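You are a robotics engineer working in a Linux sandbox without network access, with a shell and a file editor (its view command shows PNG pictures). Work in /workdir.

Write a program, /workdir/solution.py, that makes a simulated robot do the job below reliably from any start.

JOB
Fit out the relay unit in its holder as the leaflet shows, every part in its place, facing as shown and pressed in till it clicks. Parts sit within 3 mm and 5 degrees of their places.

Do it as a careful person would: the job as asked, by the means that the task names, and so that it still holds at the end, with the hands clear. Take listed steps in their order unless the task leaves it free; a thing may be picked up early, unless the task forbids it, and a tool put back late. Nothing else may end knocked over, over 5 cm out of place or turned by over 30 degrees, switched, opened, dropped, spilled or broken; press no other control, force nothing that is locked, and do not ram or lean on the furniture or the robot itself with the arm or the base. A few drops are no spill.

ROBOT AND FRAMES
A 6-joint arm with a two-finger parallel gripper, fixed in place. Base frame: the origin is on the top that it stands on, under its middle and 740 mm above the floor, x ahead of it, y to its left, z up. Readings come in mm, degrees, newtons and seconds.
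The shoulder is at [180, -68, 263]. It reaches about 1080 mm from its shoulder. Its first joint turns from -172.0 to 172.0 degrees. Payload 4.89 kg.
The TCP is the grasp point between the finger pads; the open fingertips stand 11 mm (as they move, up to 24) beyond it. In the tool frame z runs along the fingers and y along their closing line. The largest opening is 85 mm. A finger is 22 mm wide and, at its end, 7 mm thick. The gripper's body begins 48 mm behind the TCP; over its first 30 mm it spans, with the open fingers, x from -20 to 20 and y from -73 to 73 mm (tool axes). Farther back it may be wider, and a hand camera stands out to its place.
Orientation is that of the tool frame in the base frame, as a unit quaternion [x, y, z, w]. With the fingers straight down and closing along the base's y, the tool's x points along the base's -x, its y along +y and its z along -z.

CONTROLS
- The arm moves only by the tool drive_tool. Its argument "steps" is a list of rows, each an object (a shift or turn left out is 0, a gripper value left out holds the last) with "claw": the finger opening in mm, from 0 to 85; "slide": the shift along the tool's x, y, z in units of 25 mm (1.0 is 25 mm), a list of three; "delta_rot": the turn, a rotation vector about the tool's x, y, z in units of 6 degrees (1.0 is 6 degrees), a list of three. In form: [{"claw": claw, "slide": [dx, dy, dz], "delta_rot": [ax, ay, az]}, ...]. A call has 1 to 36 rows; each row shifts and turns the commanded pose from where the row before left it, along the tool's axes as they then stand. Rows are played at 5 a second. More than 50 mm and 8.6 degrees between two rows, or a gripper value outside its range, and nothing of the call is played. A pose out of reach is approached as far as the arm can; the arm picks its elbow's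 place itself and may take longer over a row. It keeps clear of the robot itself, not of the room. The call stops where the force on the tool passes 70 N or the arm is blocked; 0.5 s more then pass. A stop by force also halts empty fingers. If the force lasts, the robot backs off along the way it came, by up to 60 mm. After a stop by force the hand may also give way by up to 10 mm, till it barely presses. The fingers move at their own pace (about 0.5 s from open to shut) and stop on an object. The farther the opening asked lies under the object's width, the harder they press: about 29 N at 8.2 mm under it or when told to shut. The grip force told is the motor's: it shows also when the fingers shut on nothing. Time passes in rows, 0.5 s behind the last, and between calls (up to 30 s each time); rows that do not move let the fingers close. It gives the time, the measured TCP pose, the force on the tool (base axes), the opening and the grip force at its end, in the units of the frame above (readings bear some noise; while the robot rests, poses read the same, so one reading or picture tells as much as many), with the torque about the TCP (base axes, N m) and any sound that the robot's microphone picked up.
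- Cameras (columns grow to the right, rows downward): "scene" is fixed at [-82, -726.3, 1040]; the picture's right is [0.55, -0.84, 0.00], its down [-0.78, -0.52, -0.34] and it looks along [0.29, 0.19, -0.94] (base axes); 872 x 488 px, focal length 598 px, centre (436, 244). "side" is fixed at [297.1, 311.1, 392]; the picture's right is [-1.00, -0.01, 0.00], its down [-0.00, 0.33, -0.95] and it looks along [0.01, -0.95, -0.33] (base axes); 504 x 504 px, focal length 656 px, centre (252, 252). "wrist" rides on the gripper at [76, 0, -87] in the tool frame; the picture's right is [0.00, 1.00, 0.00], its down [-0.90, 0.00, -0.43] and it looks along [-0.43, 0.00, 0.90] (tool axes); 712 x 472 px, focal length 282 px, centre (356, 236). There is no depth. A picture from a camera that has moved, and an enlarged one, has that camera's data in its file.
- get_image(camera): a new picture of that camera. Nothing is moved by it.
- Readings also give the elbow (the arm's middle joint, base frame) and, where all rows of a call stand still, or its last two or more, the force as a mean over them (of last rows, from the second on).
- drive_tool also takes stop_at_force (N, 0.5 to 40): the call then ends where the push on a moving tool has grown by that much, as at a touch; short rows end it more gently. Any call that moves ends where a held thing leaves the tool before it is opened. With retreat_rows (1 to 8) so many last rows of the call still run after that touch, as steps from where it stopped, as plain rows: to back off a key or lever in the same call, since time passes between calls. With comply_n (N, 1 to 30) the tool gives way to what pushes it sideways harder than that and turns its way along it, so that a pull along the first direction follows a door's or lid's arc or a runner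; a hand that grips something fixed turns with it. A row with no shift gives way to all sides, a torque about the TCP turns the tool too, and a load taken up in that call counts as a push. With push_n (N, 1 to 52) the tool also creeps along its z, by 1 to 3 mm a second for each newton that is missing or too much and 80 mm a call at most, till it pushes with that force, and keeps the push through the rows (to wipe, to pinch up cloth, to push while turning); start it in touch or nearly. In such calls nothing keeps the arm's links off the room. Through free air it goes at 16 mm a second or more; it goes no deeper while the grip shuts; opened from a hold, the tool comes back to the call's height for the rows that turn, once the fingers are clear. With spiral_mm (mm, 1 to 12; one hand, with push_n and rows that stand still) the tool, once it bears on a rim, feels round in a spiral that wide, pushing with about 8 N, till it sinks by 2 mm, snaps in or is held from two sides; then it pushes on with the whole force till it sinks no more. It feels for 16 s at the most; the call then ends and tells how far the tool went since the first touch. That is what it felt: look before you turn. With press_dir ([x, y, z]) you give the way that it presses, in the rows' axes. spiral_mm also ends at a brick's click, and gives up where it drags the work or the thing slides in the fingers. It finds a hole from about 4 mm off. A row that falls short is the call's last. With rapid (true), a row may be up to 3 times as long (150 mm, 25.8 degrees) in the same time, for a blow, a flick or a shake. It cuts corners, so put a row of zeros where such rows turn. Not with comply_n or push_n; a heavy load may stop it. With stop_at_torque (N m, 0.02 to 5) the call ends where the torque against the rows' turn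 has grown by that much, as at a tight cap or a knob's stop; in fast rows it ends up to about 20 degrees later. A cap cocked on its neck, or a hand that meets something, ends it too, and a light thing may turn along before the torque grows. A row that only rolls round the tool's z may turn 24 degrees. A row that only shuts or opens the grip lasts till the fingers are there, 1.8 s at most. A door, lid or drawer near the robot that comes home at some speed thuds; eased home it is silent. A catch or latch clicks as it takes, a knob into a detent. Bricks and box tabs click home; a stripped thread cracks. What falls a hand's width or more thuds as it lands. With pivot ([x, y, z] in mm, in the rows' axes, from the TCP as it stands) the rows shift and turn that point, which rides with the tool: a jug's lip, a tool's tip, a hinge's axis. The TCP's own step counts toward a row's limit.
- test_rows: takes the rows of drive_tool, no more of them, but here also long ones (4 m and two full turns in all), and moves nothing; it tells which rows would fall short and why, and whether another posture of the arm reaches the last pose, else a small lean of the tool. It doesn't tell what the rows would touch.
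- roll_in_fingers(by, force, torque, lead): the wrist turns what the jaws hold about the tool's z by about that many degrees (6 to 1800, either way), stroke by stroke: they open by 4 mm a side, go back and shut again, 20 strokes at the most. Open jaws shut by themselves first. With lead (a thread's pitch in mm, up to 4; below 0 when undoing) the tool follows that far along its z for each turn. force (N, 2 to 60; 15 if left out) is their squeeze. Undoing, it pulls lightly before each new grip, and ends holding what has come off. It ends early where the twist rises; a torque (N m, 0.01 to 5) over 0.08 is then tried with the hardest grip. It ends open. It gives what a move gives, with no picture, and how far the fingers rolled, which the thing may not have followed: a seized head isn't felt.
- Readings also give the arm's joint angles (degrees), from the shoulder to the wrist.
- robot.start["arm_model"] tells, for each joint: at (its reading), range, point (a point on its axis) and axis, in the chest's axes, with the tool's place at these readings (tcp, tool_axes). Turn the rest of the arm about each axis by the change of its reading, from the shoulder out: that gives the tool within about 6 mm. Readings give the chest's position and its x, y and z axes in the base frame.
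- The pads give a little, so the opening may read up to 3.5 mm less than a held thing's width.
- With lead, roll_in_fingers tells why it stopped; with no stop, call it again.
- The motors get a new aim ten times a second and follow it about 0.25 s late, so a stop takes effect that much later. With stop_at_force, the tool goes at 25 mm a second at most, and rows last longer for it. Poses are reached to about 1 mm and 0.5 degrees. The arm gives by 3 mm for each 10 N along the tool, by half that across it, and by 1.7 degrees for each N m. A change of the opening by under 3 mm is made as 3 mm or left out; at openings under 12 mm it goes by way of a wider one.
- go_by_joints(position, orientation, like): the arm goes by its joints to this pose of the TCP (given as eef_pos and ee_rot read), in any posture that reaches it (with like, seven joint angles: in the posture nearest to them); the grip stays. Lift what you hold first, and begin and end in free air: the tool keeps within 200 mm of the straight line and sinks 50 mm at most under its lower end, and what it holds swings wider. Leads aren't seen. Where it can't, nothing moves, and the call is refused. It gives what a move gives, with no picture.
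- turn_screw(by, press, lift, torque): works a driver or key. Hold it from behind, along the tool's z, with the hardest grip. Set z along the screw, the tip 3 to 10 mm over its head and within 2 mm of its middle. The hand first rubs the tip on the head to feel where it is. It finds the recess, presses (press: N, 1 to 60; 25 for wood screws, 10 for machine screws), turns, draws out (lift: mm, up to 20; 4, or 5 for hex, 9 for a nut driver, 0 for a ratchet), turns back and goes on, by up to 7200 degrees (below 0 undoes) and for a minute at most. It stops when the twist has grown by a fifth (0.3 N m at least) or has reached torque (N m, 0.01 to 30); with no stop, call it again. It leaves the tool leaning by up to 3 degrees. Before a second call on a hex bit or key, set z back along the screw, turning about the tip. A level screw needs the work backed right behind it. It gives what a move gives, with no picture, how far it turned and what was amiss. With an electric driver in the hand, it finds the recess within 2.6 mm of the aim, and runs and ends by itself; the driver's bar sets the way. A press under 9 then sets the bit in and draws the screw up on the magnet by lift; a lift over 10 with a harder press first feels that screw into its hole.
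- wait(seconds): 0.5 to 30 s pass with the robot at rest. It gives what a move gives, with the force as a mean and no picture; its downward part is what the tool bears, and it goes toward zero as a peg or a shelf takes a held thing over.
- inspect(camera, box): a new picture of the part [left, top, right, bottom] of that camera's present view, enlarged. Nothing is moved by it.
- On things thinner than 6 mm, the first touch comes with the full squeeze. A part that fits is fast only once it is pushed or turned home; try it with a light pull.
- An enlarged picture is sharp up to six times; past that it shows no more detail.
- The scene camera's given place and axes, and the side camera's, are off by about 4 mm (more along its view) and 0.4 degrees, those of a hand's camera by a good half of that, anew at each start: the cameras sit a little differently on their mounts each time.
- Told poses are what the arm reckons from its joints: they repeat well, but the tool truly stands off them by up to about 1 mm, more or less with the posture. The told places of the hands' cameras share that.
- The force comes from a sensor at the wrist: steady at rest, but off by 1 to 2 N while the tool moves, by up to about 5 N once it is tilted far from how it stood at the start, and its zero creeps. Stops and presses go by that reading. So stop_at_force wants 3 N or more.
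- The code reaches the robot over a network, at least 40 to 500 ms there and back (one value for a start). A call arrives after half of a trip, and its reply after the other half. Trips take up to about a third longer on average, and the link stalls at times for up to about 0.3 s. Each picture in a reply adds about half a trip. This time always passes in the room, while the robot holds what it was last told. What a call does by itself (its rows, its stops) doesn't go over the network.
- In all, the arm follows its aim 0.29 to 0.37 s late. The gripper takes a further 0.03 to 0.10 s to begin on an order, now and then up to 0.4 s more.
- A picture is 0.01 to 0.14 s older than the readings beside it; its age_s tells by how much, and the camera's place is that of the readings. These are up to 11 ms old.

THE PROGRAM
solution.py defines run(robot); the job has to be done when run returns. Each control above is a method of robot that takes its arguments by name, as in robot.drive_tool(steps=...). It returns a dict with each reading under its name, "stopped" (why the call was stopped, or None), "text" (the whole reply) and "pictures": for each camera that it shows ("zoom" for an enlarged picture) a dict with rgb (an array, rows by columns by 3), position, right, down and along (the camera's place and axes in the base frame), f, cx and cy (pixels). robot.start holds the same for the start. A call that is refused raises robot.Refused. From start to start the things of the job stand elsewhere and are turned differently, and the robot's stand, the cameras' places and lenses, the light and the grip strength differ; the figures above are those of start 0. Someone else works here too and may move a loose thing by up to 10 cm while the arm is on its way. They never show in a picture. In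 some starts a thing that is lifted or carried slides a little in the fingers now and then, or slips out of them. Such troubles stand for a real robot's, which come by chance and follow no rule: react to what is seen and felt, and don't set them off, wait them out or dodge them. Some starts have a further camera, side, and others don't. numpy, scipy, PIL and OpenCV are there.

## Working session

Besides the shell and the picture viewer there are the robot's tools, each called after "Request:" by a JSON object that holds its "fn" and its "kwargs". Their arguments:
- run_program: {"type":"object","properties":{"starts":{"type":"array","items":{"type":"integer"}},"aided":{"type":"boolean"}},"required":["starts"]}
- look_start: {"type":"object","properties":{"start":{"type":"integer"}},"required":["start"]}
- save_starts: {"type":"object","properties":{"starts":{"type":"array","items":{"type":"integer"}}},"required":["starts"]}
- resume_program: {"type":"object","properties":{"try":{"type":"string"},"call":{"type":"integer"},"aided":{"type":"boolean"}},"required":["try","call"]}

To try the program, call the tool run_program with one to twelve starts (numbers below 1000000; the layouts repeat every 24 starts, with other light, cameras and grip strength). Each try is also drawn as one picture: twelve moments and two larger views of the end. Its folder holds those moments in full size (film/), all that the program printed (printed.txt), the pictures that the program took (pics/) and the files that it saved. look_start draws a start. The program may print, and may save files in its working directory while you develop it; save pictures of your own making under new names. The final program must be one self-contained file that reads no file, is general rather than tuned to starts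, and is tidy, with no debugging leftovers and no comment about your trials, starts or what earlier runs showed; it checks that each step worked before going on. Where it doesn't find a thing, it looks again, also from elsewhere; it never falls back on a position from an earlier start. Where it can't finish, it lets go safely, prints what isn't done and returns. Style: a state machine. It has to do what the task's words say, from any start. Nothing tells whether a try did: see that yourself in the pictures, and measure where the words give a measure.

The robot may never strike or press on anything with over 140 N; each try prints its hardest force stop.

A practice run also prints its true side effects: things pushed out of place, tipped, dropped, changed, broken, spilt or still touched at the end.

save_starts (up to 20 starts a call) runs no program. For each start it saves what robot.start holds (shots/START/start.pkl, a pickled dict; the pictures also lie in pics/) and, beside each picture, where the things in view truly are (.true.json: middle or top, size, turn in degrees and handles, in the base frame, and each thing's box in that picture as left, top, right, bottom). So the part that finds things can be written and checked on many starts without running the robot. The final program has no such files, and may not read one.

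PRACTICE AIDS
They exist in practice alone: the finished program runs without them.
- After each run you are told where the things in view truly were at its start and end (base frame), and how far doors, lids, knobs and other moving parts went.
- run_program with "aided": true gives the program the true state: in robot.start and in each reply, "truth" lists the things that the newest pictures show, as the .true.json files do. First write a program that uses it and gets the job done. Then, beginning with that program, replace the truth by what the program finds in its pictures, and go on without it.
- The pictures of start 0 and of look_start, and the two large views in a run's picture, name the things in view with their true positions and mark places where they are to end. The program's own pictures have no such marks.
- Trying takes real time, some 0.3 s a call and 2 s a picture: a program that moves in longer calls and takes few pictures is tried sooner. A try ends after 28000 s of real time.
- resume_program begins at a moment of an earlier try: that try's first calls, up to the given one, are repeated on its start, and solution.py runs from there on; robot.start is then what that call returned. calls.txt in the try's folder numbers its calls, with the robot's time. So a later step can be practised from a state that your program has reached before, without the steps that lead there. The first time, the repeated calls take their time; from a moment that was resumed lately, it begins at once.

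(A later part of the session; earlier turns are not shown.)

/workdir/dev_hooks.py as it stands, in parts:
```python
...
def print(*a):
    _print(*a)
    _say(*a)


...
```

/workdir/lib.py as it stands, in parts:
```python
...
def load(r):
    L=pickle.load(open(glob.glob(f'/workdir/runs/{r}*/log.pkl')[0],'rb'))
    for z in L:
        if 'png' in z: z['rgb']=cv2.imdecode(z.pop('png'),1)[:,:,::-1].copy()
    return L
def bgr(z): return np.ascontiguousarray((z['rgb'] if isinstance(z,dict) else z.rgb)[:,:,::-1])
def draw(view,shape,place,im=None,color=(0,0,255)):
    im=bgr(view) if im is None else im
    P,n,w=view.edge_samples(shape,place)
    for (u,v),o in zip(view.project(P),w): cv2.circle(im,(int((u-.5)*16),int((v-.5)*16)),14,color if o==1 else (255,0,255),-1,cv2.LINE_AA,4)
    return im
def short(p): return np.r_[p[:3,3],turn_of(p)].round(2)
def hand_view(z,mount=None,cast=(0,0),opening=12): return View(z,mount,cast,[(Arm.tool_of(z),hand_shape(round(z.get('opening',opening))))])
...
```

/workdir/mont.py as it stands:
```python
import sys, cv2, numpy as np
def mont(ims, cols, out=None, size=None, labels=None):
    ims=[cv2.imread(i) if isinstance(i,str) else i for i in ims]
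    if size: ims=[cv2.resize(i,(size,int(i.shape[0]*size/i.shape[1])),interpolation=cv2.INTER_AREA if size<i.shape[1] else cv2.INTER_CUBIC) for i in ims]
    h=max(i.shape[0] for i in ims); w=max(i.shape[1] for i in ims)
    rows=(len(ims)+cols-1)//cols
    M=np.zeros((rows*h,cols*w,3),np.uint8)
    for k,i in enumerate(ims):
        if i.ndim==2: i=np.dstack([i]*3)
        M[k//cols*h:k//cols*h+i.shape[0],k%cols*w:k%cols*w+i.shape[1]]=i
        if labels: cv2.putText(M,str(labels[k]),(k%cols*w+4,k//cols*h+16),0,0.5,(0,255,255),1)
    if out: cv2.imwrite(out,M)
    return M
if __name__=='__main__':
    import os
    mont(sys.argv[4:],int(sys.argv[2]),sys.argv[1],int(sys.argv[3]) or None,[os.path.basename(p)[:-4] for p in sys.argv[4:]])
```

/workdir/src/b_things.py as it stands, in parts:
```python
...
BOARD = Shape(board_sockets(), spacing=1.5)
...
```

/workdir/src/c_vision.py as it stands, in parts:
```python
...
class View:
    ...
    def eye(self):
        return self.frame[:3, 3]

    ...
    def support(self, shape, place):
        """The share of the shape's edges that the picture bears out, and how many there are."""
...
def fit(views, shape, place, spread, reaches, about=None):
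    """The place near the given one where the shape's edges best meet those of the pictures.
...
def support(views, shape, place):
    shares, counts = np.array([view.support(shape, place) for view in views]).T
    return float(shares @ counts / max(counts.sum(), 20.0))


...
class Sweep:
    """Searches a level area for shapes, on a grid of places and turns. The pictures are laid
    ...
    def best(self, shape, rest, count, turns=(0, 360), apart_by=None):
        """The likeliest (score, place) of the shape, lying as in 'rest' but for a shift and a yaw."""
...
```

Request:
{"fn": "run_program", "kwargs": {"starts": [24,25,26,27,28,29,30,31]}}

```text
start 24: the program ran to its end; ended at 461 s after 284 calls; force stops 0; side effects: none; picture: runs/023_start24/film.png
truly, at the start (base frame, mm): power relay middle [192.0, -288.0, 18.0], turned -104.0 degrees; power relay middle [222.0, -203.0, 18.0], turned -120.0 degrees; power relay middle [258.0, -311.0, 18.0], turned -96.0 degrees; power relay middle [288.0, -226.0, 18.0], turned -115.0 degrees; blade fuse middle [194.0, -823.0, 17.0], turned -78.0 degrees; blade fuse middle [204.0, -872.0, 17.0], turned -78.0 degrees; terminal block middle [247.0, -791.0, 16.0], turned -70.0 degrees; terminal block middle [265.0, -879.0, 16.0], turned -84.0 degrees; supply block middle [301.0, -780.0, 16.0], turned -86.0 degrees; processor module middle [318.0, -863.0, 13.0], turned -73.0 degrees; heat sink middle [351.0, -769.0, 17.0], turned -66.0 degrees; buzzer middle [369.0, -852.0, 14.0], turned -78.0 degrees; relay guard middle [346.0, -294.0, 21.0], turned -108.0 degrees; relay unit middle [273.0, -550.0, 18.0], turned -90.0 degrees; fuse stand middle [199.0, -847.0, 9.0], turned -78.0 degrees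; small parts tray middle [278.0, -831.0, 6.0], turned -78.0 degrees
truly, at the end (base frame, mm): power relay middle [309.0, -470.0, 34.0], turned -90.0 degrees; power relay middle [309.0, -534.0, 34.0], turned -91.0 degrees; power relay middle [309.0, -502.0, 34.0], turned -91.0 degrees; power relay middle [309.0, -566.0, 34.0], turned -91.0 degrees; blade fuse middle [263.0, -584.0, 30.0], turned -90.0 degrees; blade fuse middle [263.0, -548.0, 30.0], turned -90.0 degrees; terminal block middle [226.0, -475.0, 33.0], turned -90.0 degrees; terminal block middle [226.0, -530.0, 33.0], turned -90.0 degrees; supply block middle [226.0, -610.0, 33.0], turned -90.0 degrees; processor module middle [262.0, -486.0, 30.0], turned -90.0 degrees; heat sink middle [309.0, -626.0, 34.0], turned -90.0 degrees; buzzer middle [263.0, -632.0, 30.0], turned -78.0 degrees; relay guard middle [309.0, -518.0, 36.0], turned -90.0 degrees; relay unit middle [273.0, -550.0, 18.0], turned -90.0 degrees; leaflet middle [551.0, -554.0, 133.0], turned -89.0 degrees; relay kit tray middle [278.0, -270.0, 6.0], turned -110.0 degrees

start 25: the program ran to its end; ended at 1022 s after 721 calls; force stops 0; side effects: none; picture: runs/023_start25/film.png
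truly, at the start (base frame, mm): power relay middle [177.0, -361.0, 18.0], turned -66.0 degrees; power relay middle [149.0, -276.0, 18.0], turned -82.0 degrees; power relay middle [243.0, -340.0, 18.0], turned -58.0 degrees; power relay middle [216.0, -254.0, 18.0], turned -77.0 degrees; blade fuse middle [217.0, -845.0, 17.0], turned -90.0 degrees; blade fuse middle [217.0, -895.0, 17.0], turned -90.0 degrees; terminal block middle [275.0, -825.0, 16.0], turned -82.0 degrees; terminal block middle [275.0, -915.0, 16.0], turned -96.0 degrees; supply block middle [330.0, -825.0, 16.0], turned -98.0 degrees; processor module middle [330.0, -910.0, 13.0], turned -85.0 degrees; heat sink middle [382.0, -825.0, 17.0], turned -78.0 degrees; buzzer middle [382.0, -910.0, 14.0], turned -90.0 degrees; relay guard middle [303.0, -274.0, 21.0], turned -70.0 degrees; relay unit middle [273.0, -600.0, 18.0], turned -90.0 degrees; leaflet middle [533.0, -491.0, 133.0], turned -100.0 degrees; relay kit tray middle [234.0, -296.0, 6.0], turned -72.0 degrees
truly, at the end (base frame, mm): power relay middle [177.0, -361.0, 18.0], turned -66.0 degrees; power relay middle [149.0, -276.0, 18.0], turned -82.0 degrees; power relay middle [243.0, -340.0, 18.0], turned -58.0 degrees; power relay middle [216.0, -254.0, 18.0], turned -77.0 degrees; blade fuse middle [217.0, -845.0, 17.0], turned -90.0 degrees; blade fuse middle [217.0, -895.0, 17.0], turned -90.0 degrees; terminal block middle [275.0, -825.0, 16.0], turned -82.0 degrees; terminal block middle [275.0, -915.0, 16.0], turned -96.0 degrees; supply block middle [330.0, -825.0, 16.0], turned -98.0 degrees; processor module middle [330.0, -910.0, 13.0], turned -85.0 degrees; heat sink middle [382.0, -825.0, 17.0], turned -78.0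 degrees; buzzer middle [382.0, -910.0, 14.0], turned -90.0 degrees; relay guard middle [303.0, -274.0, 21.0], turned -70.0 degrees; relay unit middle [273.0, -600.0, 18.0], turned -90.0 degrees; fuse stand middle [217.0, -870.0, 9.0], turned -90.0 degrees; small parts tray middle [297.0, -870.0, 6.0], turned -90.0 degrees
Trouble in MEASURE: the sockets don't show clearly
Trouble in MEASURE: the sockets don't show clearly
Trouble in MEASURE: the sockets don't show clearly
Trouble in MEASURE: the sockets don't show clearly
Trouble in MEASURE: the sockets don't show clearly
Trouble in MEASURE: the sockets don't show clearly
Trouble in MEASURE: the sockets don't show clearly
Trouble in MEASURE: the sockets don't show clearly
Trouble in MEASURE: the sockets don't show clearly
Trouble in MEASURE: the sockets don't show clearly
Trouble in MEASURE: the sockets don't show clearly
Trouble in MEASURE: the sockets don't show clearly
Trouble in MEASURE: the sockets don't show clearly
Trouble in MEASURE: the sockets don't show clearly
Trouble in MEASURE: the sockets don't show clearly
Trouble in MEASURE: the sockets don't show clearly
Trouble in MEASURE: the sockets don't show clearly
Trouble in MEASURE: the sockets don't show clearly
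Trouble in MEASURE: the sockets don't show clearly
Trouble in MEASURE: the sockets don't show clearly
Trouble in MEASURE: the sockets don't show clearly
Trouble in MEASURE: the sockets don't show clearly
Trouble in MEASURE: the sockets don't show clearly
Trouble in MEASURE: the sockets don't show clearly
Trouble in MEASURE: the sockets don't show clearly
Trouble in MEASURE: the sockets don't show clearly
Trouble in MEASURE: the sockets don't show clearly
Trouble in MEASURE: the sockets don't show clearly
Trouble in MEASURE: the sockets don't show clearly
Trouble in MEASURE: the sockets don't show clearly
Trouble in MEASURE: the sockets don't show clearly
Trouble in MEASURE: the sockets don't show clearly
Trouble in MEASURE: the sockets don't show clearly
Trouble in MEASURE: the sockets don't show clearly
Trouble in MEASURE: the sockets don't show clearly
Trouble in MEASURE: the sockets don't show clearly
Not done: orange relay at K1, blue relay at K2, blue relay at K3, orange relay at K4, processor module at U1, yellow fuse at F1, red fuse at F2, buzzer at B1, heat sink at U2, terminal block at X1, terminal block at X2, supply block at X3, relay guard at rails

start 26: the program ran to its end; ended at 534 s after 294 calls; force stops 0; side effects: none; picture: runs/023_start26/film.png
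truly, at the start (base frame, mm): power relay middle [188.0, -313.0, 18.0], turned -99.0 degrees; power relay middle [210.0, -226.0, 18.0], turned -115.0 degrees; power relay middle [255.0, -331.0, 18.0], turned -91.0 degrees; power relay middle [278.0, -244.0, 18.0], turned -110.0 degrees; blade fuse middle [216.0, -837.0, 17.0], turned -85.0 degrees; blade fuse middle [220.0, -887.0, 17.0], turned -85.0 degrees; terminal block middle [272.0, -812.0, 16.0], turned -77.0 degrees; terminal block middle [279.0, -902.0, 16.0], turned -91.0 degrees; supply block middle [327.0, -807.0, 16.0], turned -93.0 degrees; processor module middle [334.0, -892.0, 13.0], turned -80.0 degrees; heat sink middle [378.0, -803.0, 17.0], turned -73.0 degrees; buzzer middle [386.0, -888.0, 14.0], turned -85.0 degrees; relay guard middle [341.0, -307.0, 21.0], turned -103.0 degrees; relay unit middle [273.0, -550.0, 18.0], turned -90.0 degrees; relay kit tray middle [271.0, -288.0, 6.0], turned -105.0 degrees; leaflet middle [560.0, -600.0, 133.0], turned -87.0 degrees
truly, at the end (base frame, mm): power relay middle [310.0, -471.0, 34.0], turned -90.0 degrees; power relay middle [309.0, -535.0, 34.0], turned -90.0 degrees; power relay middle [309.0, -503.0, 34.0], turned -91.0 degrees; power relay middle [309.0, -567.0, 34.0], turned -90.0 degrees; blade fuse middle [263.0, -584.0, 30.0], turned -90.0 degrees; blade fuse middle [263.0, -549.0, 30.0], turned -90.0 degrees; terminal block middle [227.0, -475.0, 33.0], turned -89.0 degrees; terminal block middle [226.0, -530.0, 33.0], turned -90.0 degrees; supply block middle [226.0, -610.0, 33.0], turned -90.0 degrees; processor module middle [263.0, -486.0, 29.0], turned -90.0 degrees; heat sink middle [309.0, -627.0, 34.0], turned -90.0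 degrees; buzzer middle [263.0, -632.0, 30.0], turned -83.0 degrees; relay guard middle [309.0, -519.0, 36.0], turned -90.0 degrees; relay unit middle [273.0, -550.0, 18.0], turned -90.0 degrees; leaflet middle [560.0, -600.0, 133.0], turned -87.0 degrees; relay kit tray middle [271.0, -288.0, 6.0], turned -105.0 degrees

start 27: the program ran to its end; ended at 578 s after 328 calls; force stops 0; side effects: none; picture: runs/023_start27/film.png
truly, at the start (base frame, mm): power relay middle [230.0, -321.0, 18.0], turned -62.0 degrees; power relay middle [196.0, -238.0, 18.0], turned -78.0 degrees; power relay middle [295.0, -295.0, 18.0], turned -54.0 degrees; power relay middle [261.0, -212.0, 18.0], turned -73.0 degrees; blade fuse middle [153.0, -854.0, 17.0], turned -77.0 degrees; blade fuse middle [164.0, -903.0, 17.0], turned -77.0 degrees; terminal block middle [205.0, -822.0, 16.0], turned -69.0 degrees; terminal block middle [225.0, -909.0, 16.0], turned -83.0 degrees; supply block middle [258.0, -809.0, 16.0], turned -85.0 degrees; processor module middle [278.0, -892.0, 13.0], turned -72.0 degrees; heat sink middle [309.0, -797.0, 17.0], turned -65.0 degrees; buzzer middle [328.0, -880.0, 14.0], turned -77.0 degrees; relay guard middle [349.0, -224.0, 21.0], turned -66.0 degrees; relay unit middle [273.0, -550.0, 18.0], turned -90.0 degrees; fuse stand middle [159.0, -879.0, 9.0], turned -77.0 degrees
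truly, at the end (base frame, mm): power relay middle [310.0, -470.0, 34.0], turned -90.0 degrees; power relay middle [309.0, -534.0, 34.0], turned -90.0 degrees; power relay middle [310.0, -502.0, 34.0], turned -90.0 degrees; power relay middle [309.0, -566.0, 34.0], turned -90.0 degrees; blade fuse middle [263.0, -584.0, 30.0], turned -90.0 degrees; blade fuse middle [263.0, -548.0, 31.0], turned -90.0 degrees; terminal block middle [227.0, -475.0, 33.0], turned -90.0 degrees; terminal block middle [226.0, -530.0, 33.0], turned -90.0 degrees; supply block middle [226.0, -610.0, 33.0], turned -90.0 degrees; processor module middle [263.0, -486.0, 29.0], turned -90.0 degrees; heat sink middle [309.0, -626.0, 34.0], turned -90.0 degrees; buzzer middle [263.0, -632.0, 30.0], turned -76.0 degrees; relay guard middle [310.0, -518.0, 36.0], turned -90.0 degrees; relay unit middle [273.0, -550.0, 18.0], turned -90.0 degrees; leaflet middle [555.0, -622.0, 133.0], turned -94.0 degrees; relay kit tray middle [283.0, -251.0, 6.0], turned -68.0 degrees
Trouble in TAMP: the heat sink doesn't click in
X3 spiral [-0.93 -0.16  0.27  0.29 -0.96  0.52]

start 28: the program ran to its end; ended at 550 s after 290 calls; force stops 0; side effects: none; picture: runs/023_start28/film.png
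truly, at the start (base frame, mm): power relay middle [169.0, -339.0, 18.0], turned -70.0 degrees; power relay middle [147.0, -252.0, 18.0], turned -86.0 degrees; power relay middle [237.0, -322.0, 18.0], turned -62.0 degrees; power relay middle [215.0, -235.0, 18.0], turned -81.0 degrees; blade fuse middle [116.0, -836.0, 17.0], turned -74.0 degrees; blade fuse middle [130.0, -885.0, 17.0], turned -74.0 degrees; terminal block middle [167.0, -802.0, 16.0], turned -66.0 degrees; terminal block middle [191.0, -888.0, 16.0], turned -80.0 degrees; supply block middle [220.0, -787.0, 16.0], turned -82.0 degrees; processor module middle [243.0, -869.0, 13.0], turned -69.0 degrees; heat sink middle [270.0, -773.0, 17.0], turned -62.0 degrees; buzzer middle [293.0, -855.0, 14.0], turned -74.0 degrees; relay guard middle [301.0, -260.0, 21.0], turned -74.0 degrees; relay kit tray middle [231.0, -277.0, 6.0], turned -76.0 degrees; scrap tray middle [228.0, 100.0, 13.0], turned -90.0 degrees
truly, at the end (base frame, mm): power relay middle [309.0, -470.0, 34.0], turned -90.0 degrees; power relay middle [309.0, -534.0, 34.0], turned -90.0 degrees; power relay middle [309.0, -502.0, 34.0], turned -90.0 degrees; power relay middle [309.0, -566.0, 34.0], turned -90.0 degrees; blade fuse middle [263.0, -584.0, 31.0], turned -89.0 degrees; blade fuse middle [263.0, -548.0, 30.0], turned -90.0 degrees; terminal block middle [226.0, -475.0, 33.0], turned -89.0 degrees; terminal block middle [226.0, -530.0, 33.0], turned -90.0 degrees; supply block middle [226.0, -610.0, 33.0], turned -90.0 degrees; processor module middle [262.0, -486.0, 29.0], turned -90.0 degrees; heat sink middle [309.0, -626.0, 34.0], turned -90.0 degrees; buzzer middle [263.0, -632.0, 30.0], turned -79.0 degrees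; relay guard middle [309.0, -518.0, 36.0], turned -90.0 degrees; relay unit middle [273.0, -550.0, 18.0], turned -90.0 degrees; leaflet middle [580.0, -605.0, 133.0], turned -89.0 degrees; relay kit tray middle [231.0, -277.0, 6.0], turned -76.0 degrees

start 29: the program ran to its end; ended at 510 s after 309 calls; force stops 0; side effects: none; picture: runs/023_start29/film.png
truly, at the start (base frame, mm): power relay middle [206.0, -340.0, 18.0], turned -66.0 degrees; power relay middle [178.0, -254.0, 18.0], turned -82.0 degrees; power relay middle [272.0, -318.0, 18.0], turned -58.0 degrees; power relay middle [244.0, -232.0, 18.0], turned -77.0 degrees; blade fuse middle [204.0, -806.0, 17.0], turned -113.0 degrees; blade fuse middle [184.0, -852.0, 17.0], turned -113.0 degrees; terminal block middle [265.0, -811.0, 16.0], turned -105.0 degrees; terminal block middle [230.0, -894.0, 16.0], turned -119.0 degrees; supply block middle [316.0, -833.0, 16.0], turned -121.0 degrees; processor module middle [282.0, -911.0, 13.0], turned -108.0 degrees; heat sink middle [364.0, -853.0, 17.0], turned -101.0 degrees; buzzer middle [330.0, -931.0, 14.0], turned -113.0 degrees; relay guard middle [331.0, -251.0, 21.0], turned -70.0 degrees; leaflet middle [543.0, -494.0, 133.0], turned -91.0 degrees; relay kit tray middle [263.0, -273.0, 6.0], turned -72.0 degrees
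truly, at the end (base frame, mm): power relay middle [309.0, -469.0, 34.0], turned -90.0 degrees; power relay middle [309.0, -533.0, 34.0], turned -90.0 degrees; power relay middle [309.0, -501.0, 34.0], turned -91.0 degrees; power relay middle [309.0, -565.0, 34.0], turned -90.0 degrees; blade fuse middle [263.0, -583.0, 30.0], turned -90.0 degrees; blade fuse middle [263.0, -547.0, 30.0], turned -91.0 degrees; terminal block middle [226.0, -474.0, 33.0], turned -90.0 degrees; terminal block middle [226.0, -529.0, 33.0], turned -90.0 degrees; supply block middle [226.0, -609.0, 33.0], turned -90.0 degrees; processor module middle [262.0, -485.0, 29.0], turned -91.0 degrees; heat sink middle [309.0, -625.0, 34.0], turned -90.0 degrees; buzzer middle [263.0, -631.0, 30.0], turned -112.0 degrees; relay guard middle [309.0, -517.0, 36.0], turned -90.0 degrees; relay unit middle [273.0, -549.0, 18.0], turned -90.0 degrees; leaflet middle [543.0, -494.0, 133.0], turned -91.0 degrees; relay kit tray middle [263.0, -273.0, 6.0], turned -72.0 degrees
Trouble in CARRY: stopped in row 4: the held thing left the tool; the commanded pose is now the measured one

start 30: the program ran to its end; ended at 513 s after 300 calls; force stops 0; side effects: none; picture: runs/023_start30/film.png
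truly, at the start (base frame, mm): power relay middle [159.0, -309.0, 18.0], turned -91.0 degrees; power relay middle [169.0, -220.0, 18.0], turned -107.0 degrees; power relay middle [228.0, -317.0, 18.0], turned -83.0 degrees; power relay middle [239.0, -228.0, 18.0], turned -102.0 degrees; blade fuse middle [215.0, -813.0, 17.0], turned -97.0 degrees; blade fuse middle [209.0, -863.0, 17.0], turned -97.0 degrees; terminal block middle [275.0, -800.0, 16.0], turned -89.0 degrees; terminal block middle [264.0, -889.0, 16.0], turned -103.0 degrees; supply block middle [329.0, -806.0, 16.0], turned -105.0 degrees; processor module middle [320.0, -890.0, 13.0], turned -92.0 degrees; heat sink middle [381.0, -812.0, 17.0], turned -85.0 degrees; buzzer middle [371.0, -896.0, 14.0], turned -97.0 degrees; relay guard middle [310.0, -281.0, 21.0], turned -95.0 degrees; relay unit middle [273.0, -550.0, 18.0], turned -90.0 degrees; relay kit tray middle [238.0, -273.0, 6.0], turned -97.0 degrees
truly, at the end (base frame, mm): power relay middle [309.0, -471.0, 34.0], turned -90.0 degrees; power relay middle [309.0, -535.0, 34.0], turned -90.0 degrees; power relay middle [309.0, -503.0, 34.0], turned -90.0 degrees; power relay middle [309.0, -567.0, 34.0], turned -90.0 degrees; blade fuse middle [263.0, -585.0, 30.0], turned -90.0 degrees; blade fuse middle [263.0, -549.0, 30.0], turned -91.0 degrees; terminal block middle [226.0, -476.0, 33.0], turned -90.0 degrees; terminal block middle [226.0, -531.0, 33.0], turned -90.0 degrees; supply block middle [226.0, -611.0, 33.0], turned -90.0 degrees; processor module middle [262.0, -487.0, 29.0], turned -90.0 degrees; heat sink middle [309.0, -627.0, 34.0], turned -90.0 degrees; buzzer middle [263.0, -633.0, 30.0], turned -96.0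 degrees; relay guard middle [309.0, -519.0, 36.0], turned -90.0 degrees; relay unit middle [273.0, -551.0, 18.0], turned -90.0 degrees; relay kit tray middle [238.0, -273.0, 6.0], turned -97.0 degrees; leaflet middle [577.0, -670.0, 133.0], turned -92.0 degrees

start 31: the program ran to its end; ended at 467 s after 287 calls; force stops 0; side effects: none; picture: runs/023_start31/film.png
truly, at the start (base frame, mm): power relay middle [185.0, -303.0, 18.0], turned -93.0 degrees; power relay middle [199.0, -214.0, 18.0], turned -109.0 degrees; power relay middle [254.0, -314.0, 18.0], turned -85.0 degrees; power relay middle [268.0, -225.0, 18.0], turned -104.0 degrees; blade fuse middle [224.0, -795.0, 17.0], turned -102.0 degrees; blade fuse middle [213.0, -843.0, 17.0], turned -102.0 degrees; terminal block middle [285.0, -787.0, 16.0], turned -94.0 degrees; terminal block middle [266.0, -875.0, 16.0], turned -108.0 degrees; supply block middle [338.0, -799.0, 16.0], turned -110.0 degrees; processor module middle [321.0, -882.0, 13.0], turned -97.0 degrees; heat sink middle [389.0, -810.0, 17.0], turned -90.0 degrees; buzzer middle [371.0, -893.0, 14.0], turned -102.0 degrees; relay guard middle [337.0, -281.0, 21.0], turned -97.0 degrees; leaflet middle [535.0, -448.0, 133.0], turned -94.0 degrees; relay kit tray middle [266.0, -270.0, 6.0], turned -99.0 degrees
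truly, at the end (base frame, mm): power relay middle [310.0, -471.0, 34.0], turned -90.0 degrees; power relay middle [309.0, -535.0, 34.0], turned -90.0 degrees; power relay middle [310.0, -503.0, 34.0], turned -90.0 degrees; power relay middle [309.0, -567.0, 34.0], turned -90.0 degrees; blade fuse middle [263.0, -585.0, 30.0], turned -90.0 degrees; blade fuse middle [263.0, -549.0, 30.0], turned -90.0 degrees; terminal block middle [227.0, -475.0, 33.0], turned -90.0 degrees; terminal block middle [226.0, -530.0, 33.0], turned -90.0 degrees; supply block middle [226.0, -610.0, 33.0], turned -90.0 degrees; processor module middle [263.0, -487.0, 29.0], turned -90.0 degrees; heat sink middle [309.0, -627.0, 34.0], turned -90.0 degrees; buzzer middle [263.0, -633.0, 30.0], turned -102.0 degrees; relay guard middle [309.0, -519.0, 36.0], turned -90.0 degrees; relay unit middle [273.0, -551.0, 18.0], turned -90.0 degrees; leaflet middle [535.0, -448.0, 133.0], turned -94.0 degrees; relay kit tray middle [266.0, -270.0, 6.0], turned -99.0 degrees
```

```bash
cd /workdir && grep '^board\|^leaflet' runs/023_start25/trace.txt | head -12 | cut -c1-220; for s in 24 26 27 28 29 30 31; do grep '^board.*mount' runs/023_start$s/trace.txt | cut -c1-220; done; python3 - <<'E'
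from lib import *
L=load('023_start25')
ims=[bgr(L[i]) for i in range(2,8)]
mont(ims,3,'v/a.png',620,list(range(2,8)))
E
```

```text
board 0.8520385026931763 trays (0.8476619720458984, 0.685219943523407)
leaflet [-128.    162.      0.      0.      0.    -10.37]
board [ 270.94 -599.94    0.77    0.3     0.33  -89.78] mount [-4.03 -1.43 -2.84 -0.27  1.09  0.02] cast [-0.03 -0.03] 5 0.4560608601026901
board 0.8538858890533447 trays (0.8865733742713928, 0.6284942626953125)
leaflet [-128.    162.      0.      0.      0.    -10.37]
board [ 270.77 -600.99    1.58   -0.05    0.41  -89.87] mount [-1.92 -0.67 -3.45 -0.26  0.34  0.15] cast [-0.02 -0.03] 5 0.4601862728762836
board 0.8280527591705322 trays (0.8804291486740112, 0.6073488593101501)
leaflet [-124.    162.      0.      0.      0.    -10.37]
board [ 271.13 -601.18    1.55   -0.1     0.26  -89.94] mount [-1.17 -0.23 -3.36 -0.22  0.16  0.19] cast [-0.02 -0.02] 5 0.48928421932951244
board 0.829752504825592 trays (0.8584527373313904, 0.6816201210021973)
leaflet [-128.    162.      0.      0.      0.    -10.37]
board [ 271.19 -601.15    1.62   -0.08    0.32  -89.87] mount [-1.04 -0.07 -3.45 -0.22  0.14  0.16] cast [-0.03 -0.03] 5 0.4860671008004679
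board [ 273.16 -550.53   -0.02   -0.02    0.02  -90.06] mount [-2.56 -0.4  -2.06 -0.04 -0.26  0.07] cast [ 0.02 -0.06] 5 0.8320568770038012
board [ 272.76 -550.72    0.07    0.07   -0.02  -89.94] mount [-0.8   0.32 -0.3   0.21 -0.14  0.02] cast [-0.01 -0.06] 5 0.8103579686253174
board [ 272.67 -548.62   -0.5    -0.02   -0.01  -90.01] mount [-0.86  0.2   0.56  0.02  0.   -0.  ] cast [-0.05 -0.02] 5 0.7874064745191495
board [ 273.5  -550.09   -0.15   -0.03    0.01  -90.04] mount [ 2.45  0.29 -1.6   0.18  0.08  0.04] cast [ 0.04 -0.07] 5 0.7926611199401614
board [ 270.49 -550.44    0.08   -0.05   -0.09  -90.16] mount [ 0.86 -0.02 -0.47  0.07  0.07 -0.03] cast [-0.02 -0.04] 5 0.7927303920648658
board [ 271.95 -551.18   -0.14   -0.06   -0.08  -90.18] mount [ 1.4   1.88  2.46 -0.   -0.06  0.09] cast [ 0.04 -0.05] 5 0.8143111401832899
board [ 271.97 -551.24    0.65    0.1    -0.07  -90.1 ] mount [ 0.9   0.09 -3.53 -0.01 -0.1   0.01] cast [-0.01 -0.02] 5 0.7790780706066733
```

View /workdir/v/a.png

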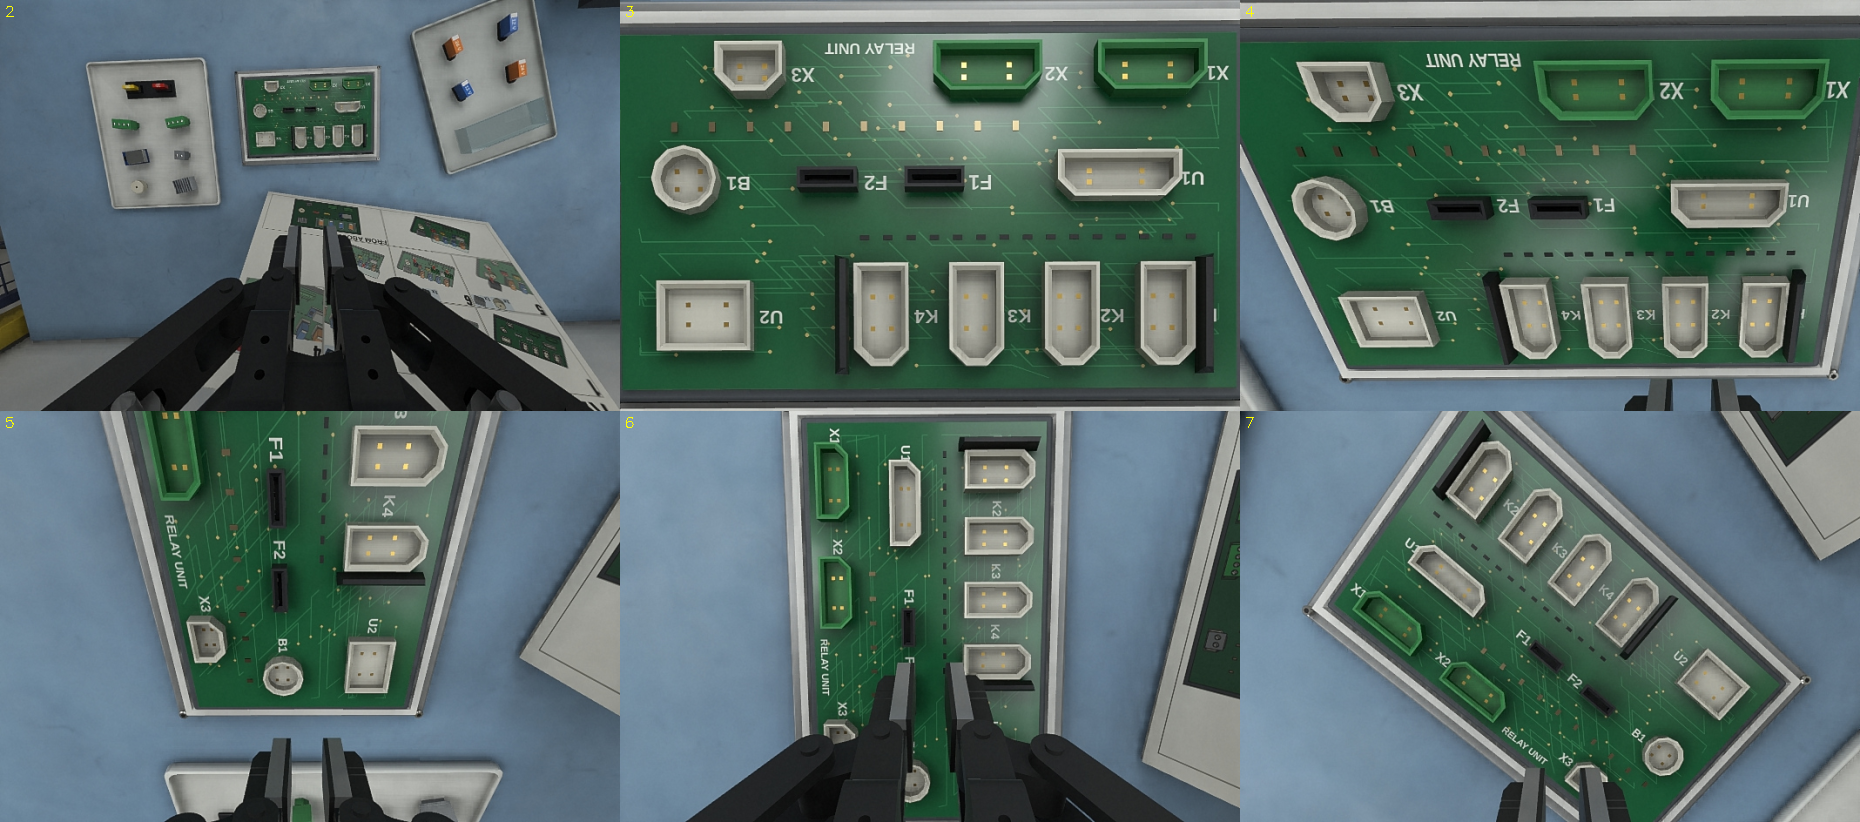

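```bash
cd /workdir && sed -n 1,32p runs/023_start25/trace.txt | cut -c1-200; cat > t31.py <<'E'
from lib import *
import sys
L=load(sys.argv[1]); ims=[]
for i in range(3,8):
    z=L[i]; v=hand_view(z); b=z['board']
    rough=Sweep([v], b, (10, 10), 1.5, 110).best(BOARD, np.eye(4), 1, (-4, 4))[0]
    s=fit([v], BOARD, rough[1], (3, 3, 4, 0.3, 0.3, 2), (2.0, 1.5, 1.0, 0.7))
    s2=fit([v], BOARD, s, (5, 5, 5, 3, 3, 3), (2.0, 1.5, 1.0, 0.7,0.5))
    print(i,z.get('age_s'),round(z['f']),round(rough[0],2),short(s),round(support([v],BOARD,s),2),short(s2),round(support([v],BOARD,s2),2))
    ims.append(draw(v,BOARD,s2))
mont(ims[:4],2,'v/a.png',800)
E
python3 t31.py 023_start25; python3 t31.py 023_start24; python3 t31.py 023_start25 >/dev/null
```

```text
>> FIND_UNIT K1
    [1] pic 0 scene f600 (1.7s)
    [2] pic 1 wrist f282 (1.0s)
    [3] test_rows 4  tNone pNone FNone opNone/None every row is in reach (1.9s)
    [4] drive_tool 7  t6.6 p[399.0, -603.1, 345.2] F[-0.6, 0.2, 0.2] op12.1/0.1  (1.4s)
    [5] pic 2 wrist f282 (1.9s)
board 0.8520385026931763 trays (0.8476619720458984, 0.685219943523407)
leaflet [-128.    162.      0.      0.      0.    -10.37]
>> MEASURE K1
    [6] test_rows 5  tNone pNone FNone opNone/None every row is in reach (0.8s)
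    [7] drive_tool 6  t10.1 p[367.1, -599.8, 166.8] F[-0.6, -0.1, 0.2] op12.1/0.1  (1.2s)
    [8] pic 3 wrist f888 (1.2s)
    [9] test_rows 4  tNone pNone FNone opNone/None every row is in reach (0.3s)
    [10] drive_tool 5  t12.7 p[311.0, -549.6, 99.4] F[0.3, -0.1, 0.3] op12.1/0.0  (1.2s)
    [11] pic 4 wrist f502 (1.6s)
    [12] test_rows 6  tNone pNone FNone opNone/None every row is in reach (0.3s)
    [13] drive_tool 13  t16.8 p[274.1, -673.8, 111.3] F[-0.2, -0.1, 0.2] op12.1/0.0  (1.6s)
    [14] pic 5 wrist f408 (1.2s)
    [15] test_rows 4  tNone pNone FNone opNone/None every row is in reach (0.3s)
    [16] drive_tool 8  t20.1 p[273.5, -625.6, 86.3] F[-0.3, 0.2, -0.1] op12.1/0.1  (1.2s)
    [17] pic 6 wrist f393 (1.5s)
    [18] test_rows 4  tNone pNone FNone opNone/None every row is in reach (0.3s)
    [19] drive_tool 10  t23.7 p[225.6, -639.0, 121.8] F[0.5, 0.9, -0.5] op12.1/0.0  (1.6s)
    [20] pic 7 wrist f446 (1.2s)
board [ 270.94 -599.94    0.77    0.3     0.33  -89.78] mount [-4.03 -1.43 -2.84 -0.27  1.09  0.02] cast [-0.03 -0.03] 5 0.4560608601026901
Trouble in MEASURE: the sockets don't show clearly
>> FIND_UNIT K1
    [21] pic 8 scene f600 (1.9s)
    [22] pic 9 wrist f282 (1.0s)
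    [23] test_rows 8  tNone pNone FNone opNone/None every row is in reach (1.9s)
    [24] drive_tool 25  t35.7 p[344.5, -602.7, 354.1] F[-0.5, 0.4, 0.2] op12.1/0.0  (3.1s)
    [25] pic 10 wrist f282 (1.6s)
3 0.045 888 0.66 [ 270.63 -601.23   -3.45   -1.05    0.08  -90.09] 0.44 [ 270.85 -601.21   -3.49   -3.15   -2.27  -89.45] 0.55
4 0.042 502 0.6 [ 271.99 -599.95   -0.69   -0.46   -0.75  -90.3 ] 0.39 [ 272.12 -599.87   -0.86   -0.35   -1.11  -90.26] 0.4
5 0.037 408 0.36 [ 272.17 -603.28   -1.42    0.74    1.14  -90.74] 0.43 [ 271.62 -602.59   -1.54    0.62    3.77  -90.06] 0.55
6 0.044 393 0.48 [ 272.04 -600.34   -0.92   -0.27    0.36  -89.7 ] 0.54 [ 271.74 -600.37   -1.16   -0.78    1.3   -89.77] 0.55
7 0.042 446 0.57 [ 269.73 -600.16    1.13   -0.12    1.2   -90.17] 0.47 [ 269.25 -599.83    0.81   -0.46    3.22  -90.2 ] 0.48
3 0.127 888 0.74 [ 273.29 -546.59   -2.14    0.19    0.24  -89.99] 0.88 [ 273.28 -546.58   -2.16    0.18    0.26  -89.99] 0.88
4 0.139 495 0.7 [ 274.62 -547.45   -1.87    0.07    0.16  -89.89] 0.85 [ 274.61 -547.45   -1.86    0.08    0.17  -89.89] 0.85
5 0.138 418 0.38 [ 276.33 -552.     -1.47    0.06   -0.06  -89.85] 0.88 [ 276.34 -552.     -1.47    0.08   -0.06  -89.85] 0.88
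6 0.137 391 0.58 [ 276.57 -551.12   -2.13    0.13   -0.12  -90.  ] 0.75 [ 276.57 -551.12   -2.13    0.13   -0.13  -90.  ] 0.75
7 0.126 446 0.71 [ 274.97 -553.46   -1.68    0.12   -0.28  -89.93] 0.79 [ 275.   -553.45   -1.68    0.23   -0.32  -89.92] 0.78
```

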